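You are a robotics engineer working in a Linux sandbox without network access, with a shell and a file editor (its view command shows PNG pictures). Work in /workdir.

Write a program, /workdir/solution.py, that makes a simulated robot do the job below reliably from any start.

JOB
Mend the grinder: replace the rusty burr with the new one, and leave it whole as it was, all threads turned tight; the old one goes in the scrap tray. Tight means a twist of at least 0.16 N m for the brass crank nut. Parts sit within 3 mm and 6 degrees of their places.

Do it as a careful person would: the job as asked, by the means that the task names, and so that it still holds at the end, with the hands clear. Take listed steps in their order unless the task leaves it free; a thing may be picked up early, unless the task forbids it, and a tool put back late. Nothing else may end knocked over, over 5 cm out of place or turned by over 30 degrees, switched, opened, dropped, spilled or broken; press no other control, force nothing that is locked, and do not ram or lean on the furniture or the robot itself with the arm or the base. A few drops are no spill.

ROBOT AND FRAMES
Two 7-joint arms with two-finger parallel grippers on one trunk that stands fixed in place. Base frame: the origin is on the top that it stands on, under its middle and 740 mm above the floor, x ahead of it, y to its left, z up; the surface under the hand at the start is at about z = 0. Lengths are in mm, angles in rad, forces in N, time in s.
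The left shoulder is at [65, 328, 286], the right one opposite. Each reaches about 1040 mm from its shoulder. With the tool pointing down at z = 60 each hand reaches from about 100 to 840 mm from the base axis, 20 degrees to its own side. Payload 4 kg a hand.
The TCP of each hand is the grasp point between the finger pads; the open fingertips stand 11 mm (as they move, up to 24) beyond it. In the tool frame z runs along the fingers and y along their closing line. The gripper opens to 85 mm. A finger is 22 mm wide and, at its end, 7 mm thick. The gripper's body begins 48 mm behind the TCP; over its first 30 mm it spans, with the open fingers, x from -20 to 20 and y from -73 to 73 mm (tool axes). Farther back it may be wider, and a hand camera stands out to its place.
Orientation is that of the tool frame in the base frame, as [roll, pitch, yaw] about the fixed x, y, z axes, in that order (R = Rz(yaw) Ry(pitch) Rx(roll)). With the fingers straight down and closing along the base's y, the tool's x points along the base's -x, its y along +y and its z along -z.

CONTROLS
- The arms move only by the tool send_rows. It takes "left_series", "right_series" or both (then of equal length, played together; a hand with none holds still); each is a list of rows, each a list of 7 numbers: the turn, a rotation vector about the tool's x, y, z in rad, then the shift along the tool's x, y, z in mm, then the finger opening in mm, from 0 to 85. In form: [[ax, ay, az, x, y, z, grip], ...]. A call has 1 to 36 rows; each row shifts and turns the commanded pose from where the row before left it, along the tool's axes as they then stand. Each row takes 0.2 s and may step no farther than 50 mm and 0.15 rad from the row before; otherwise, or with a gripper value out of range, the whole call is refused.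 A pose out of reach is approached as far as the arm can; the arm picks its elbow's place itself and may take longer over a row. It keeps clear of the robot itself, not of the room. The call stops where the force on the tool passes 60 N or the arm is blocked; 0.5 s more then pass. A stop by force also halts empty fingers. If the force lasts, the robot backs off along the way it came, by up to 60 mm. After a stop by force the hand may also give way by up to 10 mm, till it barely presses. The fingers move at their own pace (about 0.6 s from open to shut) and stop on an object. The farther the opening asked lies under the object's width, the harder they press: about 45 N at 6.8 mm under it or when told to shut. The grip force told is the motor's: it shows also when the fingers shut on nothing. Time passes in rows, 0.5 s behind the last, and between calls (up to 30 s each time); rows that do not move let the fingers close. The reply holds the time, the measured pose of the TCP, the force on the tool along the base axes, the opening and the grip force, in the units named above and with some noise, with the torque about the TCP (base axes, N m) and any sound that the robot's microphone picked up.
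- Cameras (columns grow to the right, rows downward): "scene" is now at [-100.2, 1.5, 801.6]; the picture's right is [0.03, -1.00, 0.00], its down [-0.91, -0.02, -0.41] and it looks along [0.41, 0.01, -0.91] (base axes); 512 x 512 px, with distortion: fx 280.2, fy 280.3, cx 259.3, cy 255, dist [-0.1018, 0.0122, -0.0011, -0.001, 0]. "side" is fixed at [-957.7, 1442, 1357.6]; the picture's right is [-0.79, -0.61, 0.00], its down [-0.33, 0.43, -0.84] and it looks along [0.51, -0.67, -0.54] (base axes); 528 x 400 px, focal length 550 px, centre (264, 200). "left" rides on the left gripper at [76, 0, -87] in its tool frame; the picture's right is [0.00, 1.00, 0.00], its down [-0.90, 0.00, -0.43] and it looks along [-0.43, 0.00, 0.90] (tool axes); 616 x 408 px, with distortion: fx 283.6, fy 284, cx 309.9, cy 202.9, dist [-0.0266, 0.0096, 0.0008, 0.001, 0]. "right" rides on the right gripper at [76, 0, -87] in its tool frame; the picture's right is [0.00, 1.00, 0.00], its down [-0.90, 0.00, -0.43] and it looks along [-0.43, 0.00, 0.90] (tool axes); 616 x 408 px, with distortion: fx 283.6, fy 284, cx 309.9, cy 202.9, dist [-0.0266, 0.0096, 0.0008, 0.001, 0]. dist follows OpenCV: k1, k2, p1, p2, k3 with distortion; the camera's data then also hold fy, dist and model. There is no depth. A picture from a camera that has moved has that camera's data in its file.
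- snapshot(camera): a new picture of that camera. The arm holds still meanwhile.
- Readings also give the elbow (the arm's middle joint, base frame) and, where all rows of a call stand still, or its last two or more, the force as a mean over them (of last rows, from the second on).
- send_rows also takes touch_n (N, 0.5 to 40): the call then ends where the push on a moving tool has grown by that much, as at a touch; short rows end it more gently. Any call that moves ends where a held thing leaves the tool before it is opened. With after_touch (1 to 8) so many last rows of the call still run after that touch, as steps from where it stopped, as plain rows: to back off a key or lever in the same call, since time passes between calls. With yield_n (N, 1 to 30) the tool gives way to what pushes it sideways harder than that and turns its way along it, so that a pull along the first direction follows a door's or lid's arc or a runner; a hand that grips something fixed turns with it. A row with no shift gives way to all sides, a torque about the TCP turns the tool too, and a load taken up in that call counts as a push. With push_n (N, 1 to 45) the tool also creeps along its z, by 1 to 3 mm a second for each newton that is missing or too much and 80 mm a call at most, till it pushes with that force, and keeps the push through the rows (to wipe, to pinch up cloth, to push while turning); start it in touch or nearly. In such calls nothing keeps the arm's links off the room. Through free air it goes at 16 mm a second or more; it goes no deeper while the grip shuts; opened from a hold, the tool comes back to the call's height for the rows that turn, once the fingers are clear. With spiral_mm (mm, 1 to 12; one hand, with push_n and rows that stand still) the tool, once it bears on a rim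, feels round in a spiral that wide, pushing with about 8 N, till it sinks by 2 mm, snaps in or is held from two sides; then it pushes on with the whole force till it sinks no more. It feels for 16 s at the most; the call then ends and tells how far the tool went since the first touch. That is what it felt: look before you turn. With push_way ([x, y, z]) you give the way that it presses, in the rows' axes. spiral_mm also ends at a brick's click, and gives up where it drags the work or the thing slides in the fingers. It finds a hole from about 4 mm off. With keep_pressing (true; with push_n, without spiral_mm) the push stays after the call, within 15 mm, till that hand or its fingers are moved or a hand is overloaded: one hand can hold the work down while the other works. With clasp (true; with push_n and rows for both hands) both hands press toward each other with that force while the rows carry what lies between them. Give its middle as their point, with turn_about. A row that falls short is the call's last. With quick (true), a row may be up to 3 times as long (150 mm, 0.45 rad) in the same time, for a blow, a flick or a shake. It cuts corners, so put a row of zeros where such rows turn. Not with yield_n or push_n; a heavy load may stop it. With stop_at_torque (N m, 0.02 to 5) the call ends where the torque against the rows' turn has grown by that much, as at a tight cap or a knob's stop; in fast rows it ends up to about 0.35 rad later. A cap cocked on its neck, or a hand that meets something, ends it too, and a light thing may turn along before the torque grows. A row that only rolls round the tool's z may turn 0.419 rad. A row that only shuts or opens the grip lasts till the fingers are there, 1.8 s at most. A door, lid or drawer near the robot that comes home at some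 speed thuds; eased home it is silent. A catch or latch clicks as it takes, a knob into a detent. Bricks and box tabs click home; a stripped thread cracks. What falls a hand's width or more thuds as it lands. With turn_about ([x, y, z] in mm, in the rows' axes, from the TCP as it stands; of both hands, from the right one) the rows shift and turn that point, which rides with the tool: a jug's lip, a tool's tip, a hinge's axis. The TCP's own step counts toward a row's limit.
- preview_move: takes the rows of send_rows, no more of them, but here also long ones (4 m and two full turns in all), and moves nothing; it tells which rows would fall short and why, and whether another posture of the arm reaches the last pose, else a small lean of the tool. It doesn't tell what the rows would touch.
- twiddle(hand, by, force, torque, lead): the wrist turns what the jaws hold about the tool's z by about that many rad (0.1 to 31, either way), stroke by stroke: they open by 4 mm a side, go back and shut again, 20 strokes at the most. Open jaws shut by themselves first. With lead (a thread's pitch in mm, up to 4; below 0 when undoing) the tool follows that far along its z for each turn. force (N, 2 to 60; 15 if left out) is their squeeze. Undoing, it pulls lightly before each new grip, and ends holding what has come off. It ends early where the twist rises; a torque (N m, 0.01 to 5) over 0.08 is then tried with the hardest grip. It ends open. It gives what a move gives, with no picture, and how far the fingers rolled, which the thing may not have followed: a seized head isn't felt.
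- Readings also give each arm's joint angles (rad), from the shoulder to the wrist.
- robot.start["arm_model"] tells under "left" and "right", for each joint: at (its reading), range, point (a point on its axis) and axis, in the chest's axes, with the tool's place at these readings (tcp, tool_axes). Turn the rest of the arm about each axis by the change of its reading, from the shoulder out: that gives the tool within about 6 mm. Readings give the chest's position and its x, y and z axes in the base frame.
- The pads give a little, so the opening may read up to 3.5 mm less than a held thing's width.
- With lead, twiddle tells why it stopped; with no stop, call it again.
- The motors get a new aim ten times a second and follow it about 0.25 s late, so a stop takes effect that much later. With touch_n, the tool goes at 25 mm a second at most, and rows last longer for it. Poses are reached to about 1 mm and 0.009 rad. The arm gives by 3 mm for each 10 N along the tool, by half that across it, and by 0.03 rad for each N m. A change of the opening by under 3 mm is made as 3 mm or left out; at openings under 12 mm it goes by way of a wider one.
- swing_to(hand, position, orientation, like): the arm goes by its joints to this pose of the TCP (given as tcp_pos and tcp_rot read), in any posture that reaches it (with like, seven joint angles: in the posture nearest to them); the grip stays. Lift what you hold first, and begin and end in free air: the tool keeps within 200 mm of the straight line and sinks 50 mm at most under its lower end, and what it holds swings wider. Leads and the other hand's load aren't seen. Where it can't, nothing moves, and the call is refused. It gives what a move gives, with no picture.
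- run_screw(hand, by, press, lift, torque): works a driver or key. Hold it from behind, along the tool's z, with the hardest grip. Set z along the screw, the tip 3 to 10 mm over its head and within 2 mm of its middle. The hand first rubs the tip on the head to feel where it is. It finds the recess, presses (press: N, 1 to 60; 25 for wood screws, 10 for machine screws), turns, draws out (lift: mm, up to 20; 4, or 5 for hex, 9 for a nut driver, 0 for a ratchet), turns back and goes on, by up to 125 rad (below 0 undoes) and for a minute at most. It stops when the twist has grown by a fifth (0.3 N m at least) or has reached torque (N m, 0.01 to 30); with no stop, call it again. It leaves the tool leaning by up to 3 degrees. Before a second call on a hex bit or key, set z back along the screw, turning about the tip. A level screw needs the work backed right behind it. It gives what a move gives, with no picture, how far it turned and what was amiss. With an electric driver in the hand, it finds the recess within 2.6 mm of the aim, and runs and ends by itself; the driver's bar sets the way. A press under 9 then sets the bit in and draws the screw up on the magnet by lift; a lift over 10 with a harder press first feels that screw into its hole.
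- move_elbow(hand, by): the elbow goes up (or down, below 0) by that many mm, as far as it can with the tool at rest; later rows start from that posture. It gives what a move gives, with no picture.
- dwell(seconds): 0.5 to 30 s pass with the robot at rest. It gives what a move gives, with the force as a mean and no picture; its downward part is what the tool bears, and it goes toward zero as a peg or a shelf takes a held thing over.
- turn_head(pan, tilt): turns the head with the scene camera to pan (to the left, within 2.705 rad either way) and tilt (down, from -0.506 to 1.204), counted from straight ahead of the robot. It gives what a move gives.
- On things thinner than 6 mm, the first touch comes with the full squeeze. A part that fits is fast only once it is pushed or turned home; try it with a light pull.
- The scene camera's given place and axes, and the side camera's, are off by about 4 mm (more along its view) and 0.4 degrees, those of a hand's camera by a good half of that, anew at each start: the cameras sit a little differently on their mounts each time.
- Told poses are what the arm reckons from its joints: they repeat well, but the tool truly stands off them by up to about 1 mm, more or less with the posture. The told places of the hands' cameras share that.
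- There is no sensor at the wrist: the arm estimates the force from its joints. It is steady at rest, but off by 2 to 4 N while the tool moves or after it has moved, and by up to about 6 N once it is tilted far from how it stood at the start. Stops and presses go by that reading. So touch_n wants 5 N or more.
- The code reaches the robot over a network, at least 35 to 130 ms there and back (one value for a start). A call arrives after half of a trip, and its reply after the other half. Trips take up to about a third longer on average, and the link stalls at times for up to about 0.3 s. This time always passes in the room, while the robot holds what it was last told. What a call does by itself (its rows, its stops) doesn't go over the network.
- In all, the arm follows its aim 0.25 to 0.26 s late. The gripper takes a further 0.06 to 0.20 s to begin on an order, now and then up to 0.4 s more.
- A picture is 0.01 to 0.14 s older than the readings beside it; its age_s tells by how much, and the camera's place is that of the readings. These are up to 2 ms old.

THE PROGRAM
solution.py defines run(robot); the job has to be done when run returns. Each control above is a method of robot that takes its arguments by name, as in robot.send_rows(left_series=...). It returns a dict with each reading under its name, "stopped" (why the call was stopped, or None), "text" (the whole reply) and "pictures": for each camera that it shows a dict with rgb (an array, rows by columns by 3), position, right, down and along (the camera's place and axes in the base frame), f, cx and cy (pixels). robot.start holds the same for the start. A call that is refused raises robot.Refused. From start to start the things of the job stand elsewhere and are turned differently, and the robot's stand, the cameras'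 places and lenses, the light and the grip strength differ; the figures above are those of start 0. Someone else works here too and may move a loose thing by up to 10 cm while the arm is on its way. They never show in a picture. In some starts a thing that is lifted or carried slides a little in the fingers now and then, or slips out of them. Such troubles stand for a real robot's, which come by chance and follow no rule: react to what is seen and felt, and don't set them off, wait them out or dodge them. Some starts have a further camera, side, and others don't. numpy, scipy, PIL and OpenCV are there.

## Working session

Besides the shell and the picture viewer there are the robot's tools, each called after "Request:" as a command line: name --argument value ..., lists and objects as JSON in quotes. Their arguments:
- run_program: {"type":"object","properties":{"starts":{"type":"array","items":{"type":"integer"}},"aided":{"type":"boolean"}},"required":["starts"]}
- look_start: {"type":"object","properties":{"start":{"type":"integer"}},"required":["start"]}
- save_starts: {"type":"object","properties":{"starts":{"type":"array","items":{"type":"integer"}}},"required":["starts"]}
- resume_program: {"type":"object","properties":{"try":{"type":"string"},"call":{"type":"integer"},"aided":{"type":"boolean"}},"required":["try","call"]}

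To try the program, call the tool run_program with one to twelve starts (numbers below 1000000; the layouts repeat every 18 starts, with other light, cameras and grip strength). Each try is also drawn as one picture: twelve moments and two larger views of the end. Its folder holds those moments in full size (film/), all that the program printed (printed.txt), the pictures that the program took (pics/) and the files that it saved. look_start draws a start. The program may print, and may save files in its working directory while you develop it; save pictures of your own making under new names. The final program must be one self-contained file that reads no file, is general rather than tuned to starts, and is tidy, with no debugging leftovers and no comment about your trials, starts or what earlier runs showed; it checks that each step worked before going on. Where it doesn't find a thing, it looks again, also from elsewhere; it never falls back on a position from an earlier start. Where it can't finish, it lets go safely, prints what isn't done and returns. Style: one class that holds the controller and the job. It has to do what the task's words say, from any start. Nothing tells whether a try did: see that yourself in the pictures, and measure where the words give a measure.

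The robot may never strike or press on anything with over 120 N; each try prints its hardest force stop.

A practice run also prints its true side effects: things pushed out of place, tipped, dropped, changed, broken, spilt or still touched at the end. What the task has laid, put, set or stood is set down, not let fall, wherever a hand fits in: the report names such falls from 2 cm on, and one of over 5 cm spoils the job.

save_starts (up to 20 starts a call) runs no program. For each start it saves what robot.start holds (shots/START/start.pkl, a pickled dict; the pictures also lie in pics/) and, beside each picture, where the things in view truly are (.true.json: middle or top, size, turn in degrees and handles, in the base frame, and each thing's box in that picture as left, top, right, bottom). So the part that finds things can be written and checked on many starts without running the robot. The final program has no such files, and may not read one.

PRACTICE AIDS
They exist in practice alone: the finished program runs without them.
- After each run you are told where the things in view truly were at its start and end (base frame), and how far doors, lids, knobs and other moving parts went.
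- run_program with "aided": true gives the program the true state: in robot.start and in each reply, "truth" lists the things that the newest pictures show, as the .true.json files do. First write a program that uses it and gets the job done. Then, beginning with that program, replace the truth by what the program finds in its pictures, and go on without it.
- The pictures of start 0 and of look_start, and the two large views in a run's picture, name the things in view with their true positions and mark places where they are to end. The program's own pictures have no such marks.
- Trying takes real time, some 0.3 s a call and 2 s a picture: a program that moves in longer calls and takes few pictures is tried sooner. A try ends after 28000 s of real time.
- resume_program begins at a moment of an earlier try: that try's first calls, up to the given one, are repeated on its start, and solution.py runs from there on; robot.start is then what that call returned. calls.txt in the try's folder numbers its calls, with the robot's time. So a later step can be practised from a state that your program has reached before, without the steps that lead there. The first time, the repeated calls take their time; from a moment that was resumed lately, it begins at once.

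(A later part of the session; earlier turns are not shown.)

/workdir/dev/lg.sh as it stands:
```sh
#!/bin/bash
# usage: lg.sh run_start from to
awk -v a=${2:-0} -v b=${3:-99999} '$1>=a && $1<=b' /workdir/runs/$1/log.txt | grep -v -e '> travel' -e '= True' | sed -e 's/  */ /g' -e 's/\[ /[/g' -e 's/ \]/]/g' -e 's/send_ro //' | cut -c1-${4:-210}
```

```bash
cd /workdir && dev/lg.sh 039_start79 252 480 190 | grep -v -e spot -e refine -e '> ' -e PIC -e '= False' | grep -e IDENT -e GRIP -e '!!' -e stopped -e 'est-true' | head -60
```

```text
 252.3 #137 17 [503.3 -197.2 240.5] w 29.2 F [0.3 0.8 2.1] q [-0. 0.4 -0.4 1.7 0.2 1. 1.1] ez 681 est-true [-65.1 -131.1 222.4] tilt 75 
 252.3 !! SABOTAGE crank
 252.3 !! RAISED Setback the crank was let go
 258.2 IDENT crank 0.75 variant 2 est-true [-0.3 0.8 0.3] tilt 75
 264.5 IDENT crank 0.86 variant 2 est-true [-0.6 0.2 0.3] tilt 75
 279.8 IDENT crank 0.80 variant 2 est-true [-0.3 1.2 0.4] tilt 75
 287.7 IDENT crank 0.72 variant 2 est-true [-0.2 1.2 0.6] tilt 75
 292.2 GRIP 0.0 0.0 24.0
 294.2 #158 7 [570.1 -112.3 107.1] w 23.7 F [0. 2.1 -0.8] q [0.4 0.8 -0.1 1.4 0. 1. -0.6] ez 589 est-true [-8.2 -71.6 0.5] tilt 76 
 298.4 #159 16 [282.6 -59.9 239.7] w 23.7 F [0.6 -0.2 -0.2] q [0.8 0.2 -0.1 1.9 0. 1.1 -1.6] ez 700 est-true [-46.9 -54.7 1.1] tilt 76 
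 305.4 #160 17 12 [282.4 -60.3 76.9] w 23.7 F [-0.6 1.3 0.8] q [0.9 0.5 -0. 2.1 0. 0.5 -1.6] ez 658 est-true [-47.2 -53.9 0.1] tilt 75 
 307.4 #161 4 8 [282.4 -60.4 41.1] w 23.7 F [0.4 2.1 0.9] q [0.9 0.6 -0. 2.2 0. 0.4 -1.6] ez 640 est-true [-47.2 -54. 0.3] tilt 75 
 310.0 #162 12 6 [282.6 -60.3 27.3] w 23.7 F [0.3 0. 1.8] q [0.9 0.6 -0. 2.2 0. 0.4 -1.6] ez 631 est-true [-47.1 -54.9 0.8] tilt 76 stopped in row 10 (right hand): the force on the tool chan
 314.6 IDENT crank 0.76 variant 2 est-true [-0.1 0.9 0.3] tilt 75
 318.3 IDENT crank 0.75 variant 2 est-true [0.1 0.8 0.3] tilt 75
 326.2 IDENT crank 0.68 variant 2 est-true [0.3 0.9 0.5] tilt 75
 330.3 GRIP 0.35 0.0 24.0
 332.2 #177 7 [278.9 -57.3 107.5] w 23.7 F [0.5 1.7 0.8] q [1.4 0.5 0.2 2.1 0.4 0.7 -2.1] ez 658 est-true [-46.8 -54.9 0.1] tilt 76 
 333.7 #178 3 [279.2 -57.5 106.9] w 23.7 F [1. 1.6 1.2] q [1.4 0.5 0.2 2.1 0.4 0.7 -2.2] ez 658 est-true [-46.7 -54.9 -0.5] tilt 76 
 335.4 #179 3 12 [278.8 -58.2 77.8] w 23.7 F [0. 0.5 -0.8] q [1.4 0.5 0.2 2.1 0.4 0.6 -2.2] ez 644 est-true [-47.1 -54.6 0.4] tilt 76 
 337.4 #180 4 8 [278.6 -57.9 42.1] w 23.7 F [-1.1 1.7 0.4] q [1.4 0.6 0.3 2.1 0.4 0.5 -2.2] ez 621 est-true [-47.3 -54.3 -0.3] tilt 76 
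 340.2 #181 12 6 [278.7 -57.3 27.2] w 23.7 F [0.9 0.6 0.7] q [1.4 0.7 0.3 2.1 0.4 0.5 -2.2] ez 611 est-true [-47.3 -54.7 -0.2] tilt 76 stopped in row 11 (right hand): the force on the tool c
 344.7 IDENT crank 0.79 variant 2 est-true [-0.3 0.8 0.2] tilt 75
 347.9 IDENT crank 0.82 variant 2 est-true [-0.5 1. 0.3] tilt 75
 356.4 IDENT crank 0.67 variant 2 est-true [-0.4 0.7 0.3] tilt 75
 360.8 GRIP 0.35 0.0 24.0
 362.7 #197 7 [278.3 -57.6 107.4] w 23.7 F [-0.8 2.2 1.2] q [1.4 0.5 0.2 2.1 0.3 0.7 -2.1] ez 658 est-true [-45.9 -55.1 0.6] tilt 76 
 364.3 #198 3 [278.3 -56.5 107.6] w 23.7 F [-0.2 2.6 1.2] q [1.4 0.5 0.2 2.1 0.3 0.7 -2.1] ez 658 est-true [-45.9 -55. -0.2] tilt 76 
 366.0 #199 3 12 [277.4 -56.9 78.3] w 23.7 F [1.4 -0.7 1.2] q [1.4 0.6 0.3 2.1 0.4 0.6 -2.2] ez 644 est-true [-46.6 -55.5 0.4] tilt 75 
 368.0 #200 4 8 [278.8 -56.7 41.3] w 23.7 F [-0.5 0.5 1.3] q [1.4 0.6 0.3 2.1 0.4 0.5 -2.2] ez 622 est-true [-46.5 -55. -0.6] tilt 76 
 370.5 #201 11 6 [278.2 -56.3 27.8] w 23.7 F [0.6 0. 1.6] q [1.4 0.7 0.3 2.1 0.4 0.5 -2.2] ez 611 est-true [-47.1 -55.6 -0.1] tilt 76 stopped in row 10 (right hand): the force on the tool ch
 375.0 IDENT crank 0.85 variant 2 est-true [-0.5 0.9 0.3] tilt 75
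 378.1 IDENT crank 0.85 variant 2 est-true [-0.6 0.9 0.3] tilt 75
 386.9 IDENT crank 0.69 variant 2 est-true [-0.4 0.7 0.3] tilt 75
 391.3 GRIP 0.35 0.0 24.0
 393.3 #217 7 [278.6 -55.8 107.9] w 23.7 F [-0.5 0.5 0.3] q [1.4 0.5 0.2 2.1 0.3 0.7 -2.1] ez 659 est-true [-45.7 -56.3 0.2] tilt 76 
 394.8 #218 3 [278.5 -56. 107.4] w 23.7 F [-0.1 -0.1 0.4] q [1.4 0.5 0.2 2.1 0.3 0.7 -2.1] ez 658 est-true [-46. -55.3 0.8] tilt 76 
 396.5 #219 3 12 [278.6 -57.2 77.9] w 23.7 F [0.6 -0.2 -0.4] q [1.4 0.6 0.3 2.1 0.4 0.6 -2.1] ez 644 est-true [-45.9 -55.5 0.3] tilt 76 
 398.5 #220 4 8 [278.1 -57.5 42.3] w 23.7 F [-0.3 2.3 1.8] q [1.4 0.6 0.3 2.1 0.4 0.5 -2.2] ez 621 est-true [-46.4 -55.8 0.7] tilt 76 
 401.2 #221 12 6 [278.1 -56.5 28.1] w 23.7 F [0.1 2.1 1.1] q [1.4 0.7 0.3 2.1 0.4 0.5 -2.2] ez 612 est-true [-46.4 -55.8 0.4] tilt 76 stopped in row 11 (right hand): the force on the tool ch
 405.6 IDENT crank 0.81 variant 2 est-true [-0.4 1. 0.2] tilt 75
 408.8 IDENT crank 0.82 variant 2 est-true [-0.3 1. 0.3] tilt 75
 415.4 IDENT crank 0.63 variant 2 est-true [-0.2 1.2 0.2] tilt 75
 419.2 GRIP 0.35 0.0 24.0
 421.2 #234 7 [278.3 -55.8 108.1] w 23.7 F [0.3 -0.3 -0.2] q [1.4 0.5 0.2 2.1 0.3 0.7 -2.1] ez 659 est-true [-45.4 -55.9 0.7] tilt 75 
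 422.8 #235 3 [279.4 -57.1 107.3] w 23.7 F [-1.1 0. -0.5] q [1.4 0.5 0.3 2.1 0.3 0.7 -2.1] ez 658 est-true [-46.8 -54.8 0.9] tilt 75 
 424.6 #236 3 12 [279.1 -57.6 77.7] w 23.7 F [0.6 -0.4 0.9] q [1.4 0.6 0.3 2.1 0.3 0.6 -2.1] ez 643 est-true [-47. -55.3 0.3] tilt 75 
 426.6 #237 4 8 [279.3 -57.7 42.2] w 23.7 F [0.5 0.9 0.8] q [1.4 0.6 0.3 2.1 0.4 0.5 -2.2] ez 622 est-true [-46.9 -54.4 0.9] tilt 75 
 429.3 #238 12 6 [278.6 -57.2 27.6] w 23.7 F [0.1 0.7 0.7] q [1.4 0.7 0.3 2.1 0.4 0.5 -2.2] ez 611 est-true [-46.6 -54.8 0.] tilt 76 stopped in row 11 (right hand): the force on the tool cha
 433.6 IDENT crank 0.83 variant 2 est-true [0. 1.7 0.3] tilt 75
 436.7 IDENT crank 0.81 variant 2 est-true [-0. 1.5 0.3] tilt 75
 442.6 IDENT crank 0.63 variant 2 est-true [-0.1 1.6 0.3] tilt 75
 446.9 GRIP 0.35 0.0 24.0
 448.8 #250 7 [278.4 -56.5 108.1] w 23.7 F [-0.1 -0.2 0.7] q [1.4 0.5 0.3 2.1 0.3 0.7 -2.1] ez 659 est-true [-46.2 -55.8 0.5] tilt 76 
 450.4 #251 3 [278.1 -56.3 107.4] w 23.7 F [-0.4 0.3 0.8] q [1.4 0.5 0.3 2.1 0.3 0.7 -2.1] ez 658 est-true [-47.9 -54.3 0.9] tilt 75 
 452.1 #252 3 12 [278.7 -57.1 77.9] w 23.7 F [0.3 1.1 0.9] q [1.4 0.6 0.3 2.1 0.3 0.6 -2.1] ez 643 est-true [-47.3 -55.1 0.4] tilt 75 
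 454.1 #253 4 8 [279.5 -57.7 41.8] w 23.7 F [0.7 0.2 0.8] q [1.4 0.6 0.3 2.1 0.4 0.5 -2.2] ez 621 est-true [-47.5 -54.7 0.3] tilt 75 
 456.6 #254 12 6 [279.1 -57.5 28.1] w 23.7 F [1. 0.4 2.7] q [1.4 0.7 0.3 2.1 0.4 0.5 -2.2] ez 612 est-true [-46.9 -54.5 0.6] tilt 76 stopped in row 9 (right hand): the force on the tool chan
 460.9 IDENT crank 0.83 variant 2 est-true [-0.1 1.4 0.3] tilt 75
 463.9 IDENT crank 0.84 variant 2 est-true [0.1 1.3 0.3] tilt 75
```

```bash
cd /workdir && dev/lg.sh 039_start81 431 860 190 | grep -v -e spot -e refine -e '> ' -e PIC -e '= False' | grep -e GRIP -e '!!' -e stopped -e '#.*est-true' | head -70
```

```text
 431.0 #219 11 [488.1 -119.2 299.1] w 74.5 F [1.3 -1.7 0.5] q [0.3 0.4 -0.2 1.3 -0. 1.4 0.1] ez 668 est-true [124.8 -318.2 236.3] tilt 88 heard: thud
 431.0 !! SABOTAGE hopper
 431.0 !! RAISED Setback the hopper was let go
 441.4 !! RAISED NoWay the arm finds no way to its aim
 477.6 !! RAISED NoWay the arm finds no way to its aim
 477.6 !! RAISED NoWay the arm finds no way to its aim
 482.3 !! RAISED NoWay the arm finds no way to its aim
 488.3 !! RAISED NoWay the arm finds no way to its aim
 500.1 !! RAISED NoWay the arm finds no way to its aim
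 502.9 !! RAISED NoWay the arm finds no way to its aim
 505.6 !! RAISED NoWay the arm finds no way to its aim
 511.6 !! RAISED NoWay the arm finds no way to its aim
 523.8 !! RAISED NoWay the arm finds no way to its aim
 523.8 !! RAISED NoWay the arm finds no way to its aim
 528.6 !! RAISED NoWay the arm finds no way to its aim
 534.6 !! RAISED NoWay the arm finds no way to its aim
 579.7 !! RAISED NoWay the arm finds no way to its aim
 582.8 !! RAISED NoWay the arm finds no way to its aim
 585.8 !! RAISED NoWay the arm finds no way to its aim
 591.8 !! RAISED NoWay the arm finds no way to its aim
 603.3 !! RAISED NoWay the arm finds no way to its aim
 615.0 !! RAISED NoWay the arm finds no way to its aim
 625.3 !! RAISED NoWay the arm finds no way to its aim
 637.0 !! RAISED NoWay the arm finds no way to its aim
 645.7 !! RAISED NoWay the arm finds no way to its aim
 655.9 !! RAISED NoWay the arm finds no way to its aim
 668.3 !! RAISED NoWay the arm finds no way to its aim
 679.9 !! RAISED NoWay the arm finds no way to its aim
 690.1 !! RAISED NoWay the arm finds no way to its aim
 748.6 !! RAISED NoWay the arm finds no way to its aim
 764.8 GRIP 0.7 4.71 65.7
 766.7 #376 7 [158.2 325.7 114.] w 63.5 F [2.6 -1.4 -3.5] q [0.8 1.1 -0.7 1.2 -0.1 0.8 1.5] ez 487 est-true [2.2 9. -2.2] tilt 81 
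 774.0 #377 36 [400.7 50.8 114.6] w 53.9 F [1.5 -0.7 0.3] q [1.4 0.7 0.5 1.7 0. 0.7 -0.6] ez 617 est-true [-36.3 -30.9 65.9] tilt 64 stopped in row 32 (right hand): the held thing left the t
 774.0 !! RAISED Setback the hopper has slipped out of the fingers
 830.0 GRIP 0.0 0.0 52.8
 831.9 #404 7 [462.1 70.2 118.1] w 54.8 F [2.1 1.3 -3.] q [1. 0.8 0.4 1.3 -0.3 1.1 -0.1] ez 578 est-true [0.7 1. 0.4] tilt 88 
 837.2 #405 21 [532.4 -358.3 268.5] w 54.8 F [1.8 0.1 -1.3] q [0.4 0.5 0.7 1.5 -0.3 1.3 0.] ez 658 est-true [1.5 -0.6 -0.2] tilt 88 
 845.0 #406 19 12 [533.6 -356.9 86.3] w 54.8 F [2.8 0.9 -2.9] q [0.3 0.7 0.6 1.7 -0.5 0.9 0.2] ez 602 est-true [1.6 -0.3 1.6] tilt 92 
 847.0 #407 4 8 [533.6 -356.7 50.9] w 54.8 F [1.9 0.7 -1.6] q [0.3 0.8 0.6 1.8 -0.6 0.8 0.2] ez 586 est-true [0.6 -0.1 1.2] tilt 92 
 849.5 #408 11 6 [533.2 -357.7 37.3] w 54.8 F [1.9 0. -0.1] q [0.3 0.8 0.6 1.8 -0.6 0.7 0.2] ez 580 est-true [1.2 -0.1 0.7] tilt 88 stopped in row 10 (right hand): the force on the tool chan
```

```bash
cd /workdir && dev/lg.sh 039_start72 525 1800 230 | grep -v -e spot -e refine -e '> ' -e PIC -e '= False' | grep -e GRIP -e '!!' -e stopped -e '#.*est-true' -e unreach | head -90
```

```text
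 535.8 GRIP 0.0 3.14 24.0
 537.8 #252 7 [692.7 325.9 118.6] w 24.3 F [-1.4 1.6 -0.3] q [-0.2 1. -0.5 1. 0.4 1.3 1.9] ez 520 est-true [2.5 5.5 11.6] tilt 159 
 541.6 #253 13 [492.6 517.3 117.8] w 24.3 F [-1. 0.1 0.5] q [-0.5 0.6 -0.2 1.7 0.1 0.9 1.] ez 632 est-true [-5.4 2.7 10.9] tilt 159 
 543.4 #254 4 12 [492.9 517.8 88.] w 24.3 F [-1. 1. 1.5] q [-0.5 0.7 -0.2 1.7 0.1 0.8 1.] ez 620 est-true [-5.1 3.3 12.1] tilt 159 
 544.8 #255 4 8 [493.8 518. 65.5] w 13.5 F [-1.2 2.9 3.8] q [-0.5 0.7 -0.1 1.7 0.1 0.7 1.] ez 611 est-true [6.8 -7.7 38.4] tilt 159 stopped in row 3 (left hand): the held thing left the tool; the commanded pose is now the measured
 544.8 !! RAISED Setback the crank has slipped out of the fingers
 663.7 #299 6 7 [484.8 530.9 54.2] w 46.5 F [-2.1 1. 3.] q [-0.4 0.7 0.1 1.8 -0.1 0.7 -0.3] ez 606 stopped in row 4 (left hand): the force on the tool changed by as much as was asked; the commanded pose now lies on the row's line,
 663.7 !! RAISED Setback the fingers met something above the crank
 771.1 GRIP 0.0 0.0 24.0
 773.1 #337 7 [484.8 529.8 118.4] w 24.3 F [-0.7 0.8 0.3] q [-0.2 0.6 0.4 1.7 -0.3 0.9 -1.7] ez 631 est-true [-1.7 4.3 11.] tilt 159 
 777.7 #338 17 [610.9 498.2 117.8] w 24.3 F [-1.2 0.9 0.9] q [-0.4 0.8 -0.2 1.3 0.1 1.1 -0.1] ez 576 est-true [5.6 -0.5 11.4] tilt 159 
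 779.6 #339 3 12 [610.9 498.4 88.] w 24.3 F [-1.9 0.6 2.] q [-0.4 0.8 -0.2 1.3 0.1 1. -0.1] ez 566 est-true [5.5 -0.2 11.6] tilt 159 
 781.7 #340 4 8 [611. 497.5 52.] w 24.3 F [-1.8 1.1 1.7] q [-0.4 0.9 -0.1 1.3 0.1 0.9 -0.1] ez 550 est-true [5.7 -0.3 11.6] tilt 158 
 784.5 #341 11 6 [611.3 497.5 38.4] w 24.3 F [-2.3 1. 1.3] q [-0.4 0.9 -0.1 1.3 0.1 0.9 -0.1] ez 542 est-true [5. -0.3 11.] tilt 159 stopped in row 11 (left hand): the force on the tool changed by as much as was asked; the command
 901.8 GRIP 0.0 0.0 24.0
 903.9 #401 7 [611.5 500.5 118.6] w 24.0 F [-1.8 0.5 -0.3] q [-0.4 0.8 -0.2 1.3 0.2 1.1 -0.2] ez 574 est-true [4.6 2.1 11.4] tilt 160 
 905.7 #402 3 [611.3 498.1 118.1] w 24.0 F [-1.8 1.5 0.7] q [-0.4 0.8 -0.2 1.3 0.2 1.1 -0.2] ez 574 est-true [4.5 1.4 11.8] tilt 160 
 907.5 #403 3 12 [611.5 498.2 88.2] w 24.0 F [-0.9 1.2 1.1] q [-0.4 0.9 -0.2 1.3 0.2 1. -0.2] ez 562 est-true [4.7 1.5 10.9] tilt 160 
 909.6 #404 4 8 [610.4 498.1 52.1] w 24.0 F [-0.7 -0.8 0.6] q [-0.4 0.9 -0.2 1.3 0.2 0.9 -0.2] ez 548 est-true [4.7 1.4 12.1] tilt 160 
 912.2 #405 11 6 [611.2 498. 38.4] w 24.0 F [-1.6 1.5 1.8] q [-0.4 0.9 -0.2 1.3 0.2 0.9 -0.2] ez 540 est-true [4.4 2.6 11.4] tilt 160 stopped in row 10 (left hand): the force on the tool changed by as much as was asked; the comman
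1022.8 GRIP 0.0 0.0 24.0
1024.8 #458 7 [610.7 498.4 118.5] w 24.3 F [-0.3 0.8 1.2] q [-0.5 0.8 -0.3 1.3 0.3 1.1 -0.2] ez 572 est-true [4.3 1.4 11.3] tilt 159 
1026.5 #459 3 [610.4 497.7 118.] w 24.3 F [-0.5 1. 1.3] q [-0.5 0.8 -0.3 1.3 0.3 1.1 -0.2] ez 573 est-true [4.8 1.3 11.8] tilt 159 
1028.3 #460 3 12 [611.4 497.8 88.1] w 24.3 F [-0.4 1.4 2.4] q [-0.5 0.9 -0.3 1.3 0.3 1. -0.2] ez 559 est-true [4.7 1.4 11.8] tilt 159 
1030.4 #461 4 8 [611.6 497.8 51.7] w 24.3 F [-0.5 0.9 2.] q [-0.4 0.9 -0.3 1.3 0.3 0.9 -0.3] ez 544 est-true [5. 1.4 11.5] tilt 159 
1033.2 #462 11 6 [611.6 497.2 38.] w 24.3 F [-0.9 0.9 1.3] q [-0.5 0.9 -0.3 1.3 0.3 0.9 -0.3] ez 535 est-true [4.9 0.8 10.7] tilt 160 stopped in row 11 (left hand): the force on the tool changed by as much as was asked; the comman
1130.0 GRIP 0.0 0.0 24.0
1132.1 #506 7 [611.4 499. 117.9] w 24.3 F [-1.5 0.3 -0.3] q [-0.5 0.8 -0.4 1.3 0.4 1.1 -0.3] ez 564 est-true [4.7 0.7 11.9] tilt 160 
1133.8 #507 3 [612.2 497.7 118.4] w 24.3 F [-0.3 -0.1 -1.1] q [-0.5 0.8 -0.4 1.3 0.4 1.1 -0.3] ez 566 est-true [5.2 1.4 11.4] tilt 160 
1135.6 #508 4 12 [611.2 497.4 87.4] w 24.3 F [0.1 0.2 1.5] q [-0.5 0.9 -0.4 1.3 0.4 1. -0.3] ez 554 est-true [5.2 1.1 11.4] tilt 160 
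1137.7 #509 4 8 [611.4 497.9 51.4] w 24.3 F [-0.3 -0.5 1.5] q [-0.5 0.9 -0.4 1.3 0.4 1. -0.3] ez 538 est-true [5.4 1.6 11.4] tilt 160 
1140.3 #510 11 6 [611.8 498.5 37.9] w 24.3 F [-0.8 0.8 1.5] q [-0.5 1. -0.4 1.3 0.4 0.9 -0.3] ez 529 est-true [4.8 1.2 10.9] tilt 160 stopped in row 10 (left hand): the force on the tool changed by as much as was asked; the comman
1239.8 GRIP 0.0 0.0 24.0
1241.8 #554 7 [611. 500. 118.4] w 23.7 F [-1.1 1.1 0.6] q [-0.6 0.9 -0.6 1.3 0.5 1.1 -0.4] ez 559 est-true [4.9 2.1 11.5] tilt 161 
1243.5 #555 3 [611.3 497.9 118.] w 23.7 F [-1.8 0. 0.2] q [-0.6 0.9 -0.6 1.3 0.5 1.1 -0.4] ez 559 est-true [5.1 2.3 12.] tilt 161 
1245.3 #556 4 12 [612. 497.1 87.3] w 23.7 F [-1.6 1.3 1.8] q [-0.6 0.9 -0.5 1.3 0.5 1.1 -0.4] ez 547 est-true [4.8 2.5 11.3] tilt 161 
1247.4 #557 4 8 [611.9 497.4 51.6] w 23.7 F [-0.6 0. 0.3] q [-0.6 1. -0.5 1.3 0.5 1. -0.4] ez 532 est-true [4.8 1.8 11.9] tilt 161 
1250.0 #558 11 6 [611.4 497.4 38.] w 23.7 F [-1.6 -0.7 1.7] q [-0.5 1. -0.5 1.3 0.5 1. -0.4] ez 526 est-true [4.3 1.8 11.3] tilt 161 stopped in row 10 (left hand): the force on the tool changed by as much as was asked; the command
1343.6 GRIP 0.0 0.0 24.0
1345.7 #597 7 [611.6 497.3 118.8] w 24.0 F [-0.8 -1. -0.7] q [-0.6 0.9 -0.6 1.3 0.5 1.2 -0.4] ez 551 est-true [5.5 1.3 11.7] tilt 160 
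1347.4 #598 3 [611.1 497.4 117.9] w 24.0 F [-1. -0.6 -0.9] q [-0.6 0.9 -0.6 1.3 0.5 1.2 -0.4] ez 552 est-true [4.8 1.1 11.8] tilt 160 
1349.2 #599 4 12 [610.9 497.4 88.] w 24.0 F [-1.2 0.6 0.9] q [-0.6 0.9 -0.6 1.3 0.5 1.1 -0.4] ez 540 est-true [5.6 2. 11.9] tilt 160 
1351.2 #600 4 8 [610. 497.2 52.1] w 24.0 F [-0.9 -0.1 2.3] q [-0.6 1. -0.6 1.3 0.6 1. -0.4] ez 524 est-true [5.7 1.9 12.] tilt 160 
1354.4 #601 12 6 [610.8 497.8 37.9] w 24.0 F [-0.7 0.4 0.8] q [-0.6 1. -0.6 1.3 0.6 1. -0.5] ez 517 est-true [5.5 1.5 10.8] tilt 160 stopped in row 12 (left hand): the force on the tool changed by as much as was asked; the command
1458.7 GRIP 0.0 0.0 24.0
1460.5 #648 7 [610.4 498.9 110.4] w 15.9 F [-1.1 0.4 1.] q [-0.6 0.9 -0.7 1.3 0.6 1.1 -0.5] ez 544 est-true [-12.6 27.1 75.6] tilt 70 stopped in row 7 (left hand): the held thing left the tool; the commanded pose is now the measur
1460.5 !! RAISED Setback the crank has slipped out of the fingers
1572.5 GRIP 0.0 3.14 24.0
1574.5 #696 7 [627.7 465.5 106.8] w 23.7 F [-0.7 0.3 0.4] q [-0.6 1. -0.9 1.2 0.8 1.2 0.6] ez 514 est-true [-52.7 -49.1 1.1] tilt 85 
1579.3 #697 18 [549.1 661.6 106.8] w 23.7 F [-1.5 0.1 0.2] q [-0.8 0.9 -0.4 1.2 0.4 1.1 -1.] ez 550 est-true [71.3 -12.7 1.2] tilt 85 
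1581.2 #698 3 12 [548.3 661.4 76.8] w 23.7 F [-1.1 0.4 -0.4] q [-0.8 0.9 -0.4 1.2 0.4 1.1 -1.] ez 538 est-true [71.5 -12.6 1.2] tilt 85 
1583.2 #699 4 8 [548.3 661.3 40.4] w 23.7 F [0.5 0. 0.4] q [-0.8 1. -0.4 1.3 0.4 1. -1.1] ez 522 est-true [71.5 -12.6 0.7] tilt 85 
1585.9 #700 11 6 [548.1 661.5 26.4] w 23.7 F [-1.3 -0.4 1.9] q [-0.8 1. -0.4 1.3 0.4 1. -1.1] ez 515 est-true [71.3 -12.4 0.8] tilt 85 stopped in row 10 (left hand): the force on the tool changed by as much as was asked; the comma
1609.4 GRIP -0.6 0.0 24.0
1611.5 #712 7 [547.1 654.4 107.8] w 24.0 F [0. 0. 1.3] q [-0.7 0.8 -0.6 1.7 1.4 1. 1.1] ez 571 est-true [71.8 -10.2 0.4] tilt 90 
1618.6 #713 29 [624.7 657.4 106.8] w 24.0 F [-0.5 1.3 1.6] q [-0.2 1.2 -0.1 0.9 1. 1.5 -2.2] ez 443 est-true [-67.4 -24.1 -1.9] tilt 1 
1620.3 #714 3 12 [625.2 658.3 82.8] w 24.0 F [-0.3 -0.6 2.9] q [-0.2 1.2 -0.1 0.9 1. 1.4 -2.2] ez 428 est-true [-67.9 -24.5 -1.9] tilt 0 
1622.3 #715 4 8 [624.4 657.7 46.4] w 24.0 F [0.6 -0.3 2.1] q [-0.2 1.3 -0.1 0.9 1. 1.4 -2.2] ez 404 est-true [-67.8 -25.1 -1.3] tilt 0 
1625.4 #716 11 6 [625. 658. 31.3] w 24.0 F [0.2 -0.7 3.] q [-0.2 1.3 -0.1 0.9 1. 1.4 -2.2] ez 393 est-true [-68.1 -24.7 -1.4] tilt 0 stopped in row 11 (left hand): the force on the tool changed by as much as was asked; the command
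1661.9 #736 4 [665.1 690.3 70.4] w 12.9 F [-1.1 0.8 -0.1] q [-0.7 1.3 -0.7 0.5 0.7 1.5 0.] ez 409 est-true [2.7 0.6 1.] tilt 0 
1664.3 #738 5 [594.8 665.7 74.2] w 12.9 F [-0.6 -0.1 1.1] q [-0.8 1.1 -0.7 1. 0.7 1.2 -0.3] ez 484 est-true [1.2 1.9 0.9] tilt 0 
1666.3 #739 4 8 [595.2 664.8 37.9] w 12.9 F [-1.5 -0.5 0.5] q [-0.8 1.1 -0.7 1.1 0.7 1.2 -0.3] ez 468 est-true [1.7 1.9 0.5] tilt 0 
1669.1 #740 11 6 [595.8 665.7 25.1] w 12.9 F [-0.7 -0.6 1.6] q [-0.8 1.1 -0.7 1.1 0.7 1.1 -0.3] ez 461 est-true [1.3 1.8 0.7] tilt 0 stopped in row 11 (left hand): the force on the tool changed by as much as was asked; the command
1691.6 #752 1 [183.3 85.3 138.9] w 57.6 F [-2.7 -0.2 2.1] q [-1.2 -0.4 -2. 2.3 -0.5 0.8 0.6] ez 677 est-true [-0.3 0.8 -0.1] tilt 0 
1696.8 #753 23 12 [184.4 84.6 251.8] w 57.6 F [-0.4 0.2 -1.] q [-0.8 -0.1 -1.8 2. -0.1 1.1 0.1] ez 705 est-true [-0.2 0.1 -0.2] tilt 0 
1700.5 #755 11 [390. 148.7 268.] w 57.6 F [-1. 0.6 -1.6] q [-1.8 -0.4 -1.9 1.7 -0.4 1.3 0.6] ez 663 est-true [-0.2 1.7 0.3] tilt 0 
1707.3 #756 16 12 [389.5 148.7 116.3] w 57.6 F [0.2 -1.3 1.3] q [-2. -0.7 -2.1 2. -0.7 0.9 0.8] ez 616 est-true [0.3 1.7 -0.4] tilt 0 
1709.3 #757 4 8 [388.9 149.1 80.3] w 57.6 F [-2.2 0.3 -0.1] q [-2. -0.7 -2.1 2. -0.8 0.9 0.9] ez 600 est-true [-0.3 1.1 -0.4] tilt 0 
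1711.8 #758 11 6 [389.3 148.8 66.7] w 57.6 F [-2.1 0.8 2.3] q [-2. -0.7 -2.2 2.1 -0.9 0.8 0.9] ez 593 est-true [0.1 0.8 -0.] tilt 0 stopped in row 9 (left hand): the force on the tool changed by as much as was asked; the commanded
1739.1 #772 1 [189.7 88. 102.8] w 43.5 F [-0.5 1.8 3.1] q [-2.3 -0.6 -2.6 2.2 -0.9 1.2 3.1] ez 624 est-true [1.7 1.2 -0.5] tilt 0 
1744.3 #773 23 12 [188.4 87.2 215.1] w 43.5 F [-0.8 -0.3 -2.] q [-2.2 -0.3 -2.5 2.1 -0.7 1.4 2.7] ez 680 est-true [1.5 0.4 -0.2] tilt 0 
1744.3 ! unreachable [189.4 88. 240.] [247.7 -137.4 142.] z [0.63, -0.0, -0.78] 21 ow 20 (row 20: the arm would meet the robot's body; short by 8.0 mm and 0.087 rad; another posture of the arm reaches the last pose
1744.3 ! unreachable [189.4 88. 270.] [247.7 -137.4 142.] z [0.63, -0.0, -0.78] 21 ow 20 (row 20: the arm would meet the robot's body; short by 4.0 mm and 0.035 rad; another posture of the arm reaches the last pose
1744.3 ! unreachable [189.4 88. 300.] [247.7 -137.4 142.] z [0.63, -0.0, -0.78] 21 ow 21 (row 21: the arm would meet the robot's body; short by 78.0 mm and 0.0 rad; another posture of the arm reaches the last pose)
1744.3 ! unreachable [189.4 88. 350.] [247.7 -137.4 142.] z [0.63, -0.0, -0.78] 21 ow 21 (row 21: the arm would meet the robot's body; short by 72.0 mm and 0.0 rad; another posture of the arm reaches the last pose)
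1744.3 ! unreachable [189.4 88. 400.] [247.7 -137.4 142.] z [0.63, -0.0, -0.78] 21 ow 21 (row 21: the arm would meet the robot's body; short by 75.0 mm and 0.0 rad; another posture of the arm reaches the last pose)
1744.3 ! unreachable [189.4 88. 214.3] [247.7 -137.4 142.] z [0.63, -0.0, -0.78] 21 ow 18 (row 18: the arm would meet the robot's body; short by 11.0 mm and 0.122 rad; another posture of the arm reaches the last pos
1744.3 !! RAISED NoWay the arm finds no way to its aim
1747.9 #775 4 15 [188.8 87.3 240.1] w 43.5 F [-2.3 0.9 -2.6] q [-2.2 -0.3 -2.5 2.1 -0.6 1.4 2.7] ez 687 est-true [1.2 1. 0.1] tilt 0 
1749.9 #776 6 [188.7 87.1 399.9] w 43.5 F [-0.9 0.6 -2.] q [-2.1 -0.1 -2.5 1.7 -0.6 1.8 2.3] ez 705 est-true [1.1 0.8 -0.1] tilt 0 
1751.0 #777 move_el 200 [188.6 87.2 399.8] w 43.5 F [-1.1 0.3 -1.6] q [-2.1 -0.1 -2.5 1.7 -0.6 1.8 2.3] ez 705 est-true [1. 0.9 -0.2] tilt 0 left hand out of reach, approached as far as the arm can: row 1
1752.0 #778 move_el 200 [188.6 87.2 399.7] w 43.5 F [-0.8 0.4 -1.7] q [-2.1 -0.1 -2.5 1.7 -0.6 1.8 2.3] ez 705 est-true [1. 0.9 -0.3] tilt 0 left hand out of reach, approached as far as the arm can: row 1
1755.7 #779 14 [259.9 -138.2 270.4] w 43.5 F [-1.3 0.7 -1.] q [-2.1 -0.8 -2.7 1.1 -0.8 1.8 2.4] ez 587 est-true [0.8 0.5 -0.5] tilt 0 
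1761.5 #780 13 12 [260.2 -137.2 140.8] w 43.5 F [-0.5 0.4 -0.7] q [-2.1 -0.9 -2.6 1.3 -0.8 1.6 2.6] ez 540 est-true [1.2 1.6 -0.2] tilt 0 
1765.0 #782 8 10 [252.4 -134.6 81.4] w 43.5 F [-1.5 -0.2 -0.7] q [-2.1 -1. -2.6 1.3 -0.9 1.5 2.6] ez 512 est-true [0.4 1.1 -0.6] tilt 0 
1767.3 #784 4 8 [253.2 -135.5 46.] w 43.5 F [-0.1 0.2 0.] q [-2.1 -1.1 -2.7 1.3 -0.9 1.5 2.7] ez 491 est-true [1.2 1.3 0.] tilt 0 
1770.1 #785 12 6 [253.7 -134.8 31.8] w 43.5 F [-1.2 0.2 -0.4] q [-2.1 -1.1 -2.7 1.3 -0.9 1.4 2.7] ez 482 est-true [0.7 1. -0.2] tilt 0 stopped in row 11 (left hand): the force on the tool changed by as much as was asked; the comma
1782.7 ! unreachable [250.5 223.3 140.] [196.8 264. 97.] z [-0.54, -0.31, -0.78] 5 ow 4, 5 (row 4: joint 1, 7 at its end (1 is at the shoulder); short by 24.0 mm and 0.052 rad; another posture of the arm reaches th
1782.7 ! unreachable [250.5 223.3 97.6] [196.8 264. 97.] z [-0.54, -0.31, -0.78] 5 ow 2, 3, 4 (row 2: joint 1, 7 at its end (1 is at the shoulder); short by 22.0 mm and 0.052 rad; another posture of the arm reaches
1782.7 ! unreachable [250.5 223.3 190.] [196.8 264. 97.] z [-0.54, -0.31, -0.78] 5 ow 5 (row 5: joint 1, 7 at its end (1 is at the shoulder); short by 71.0 mm and 0.017 rad; another posture of the arm reaches the l
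```

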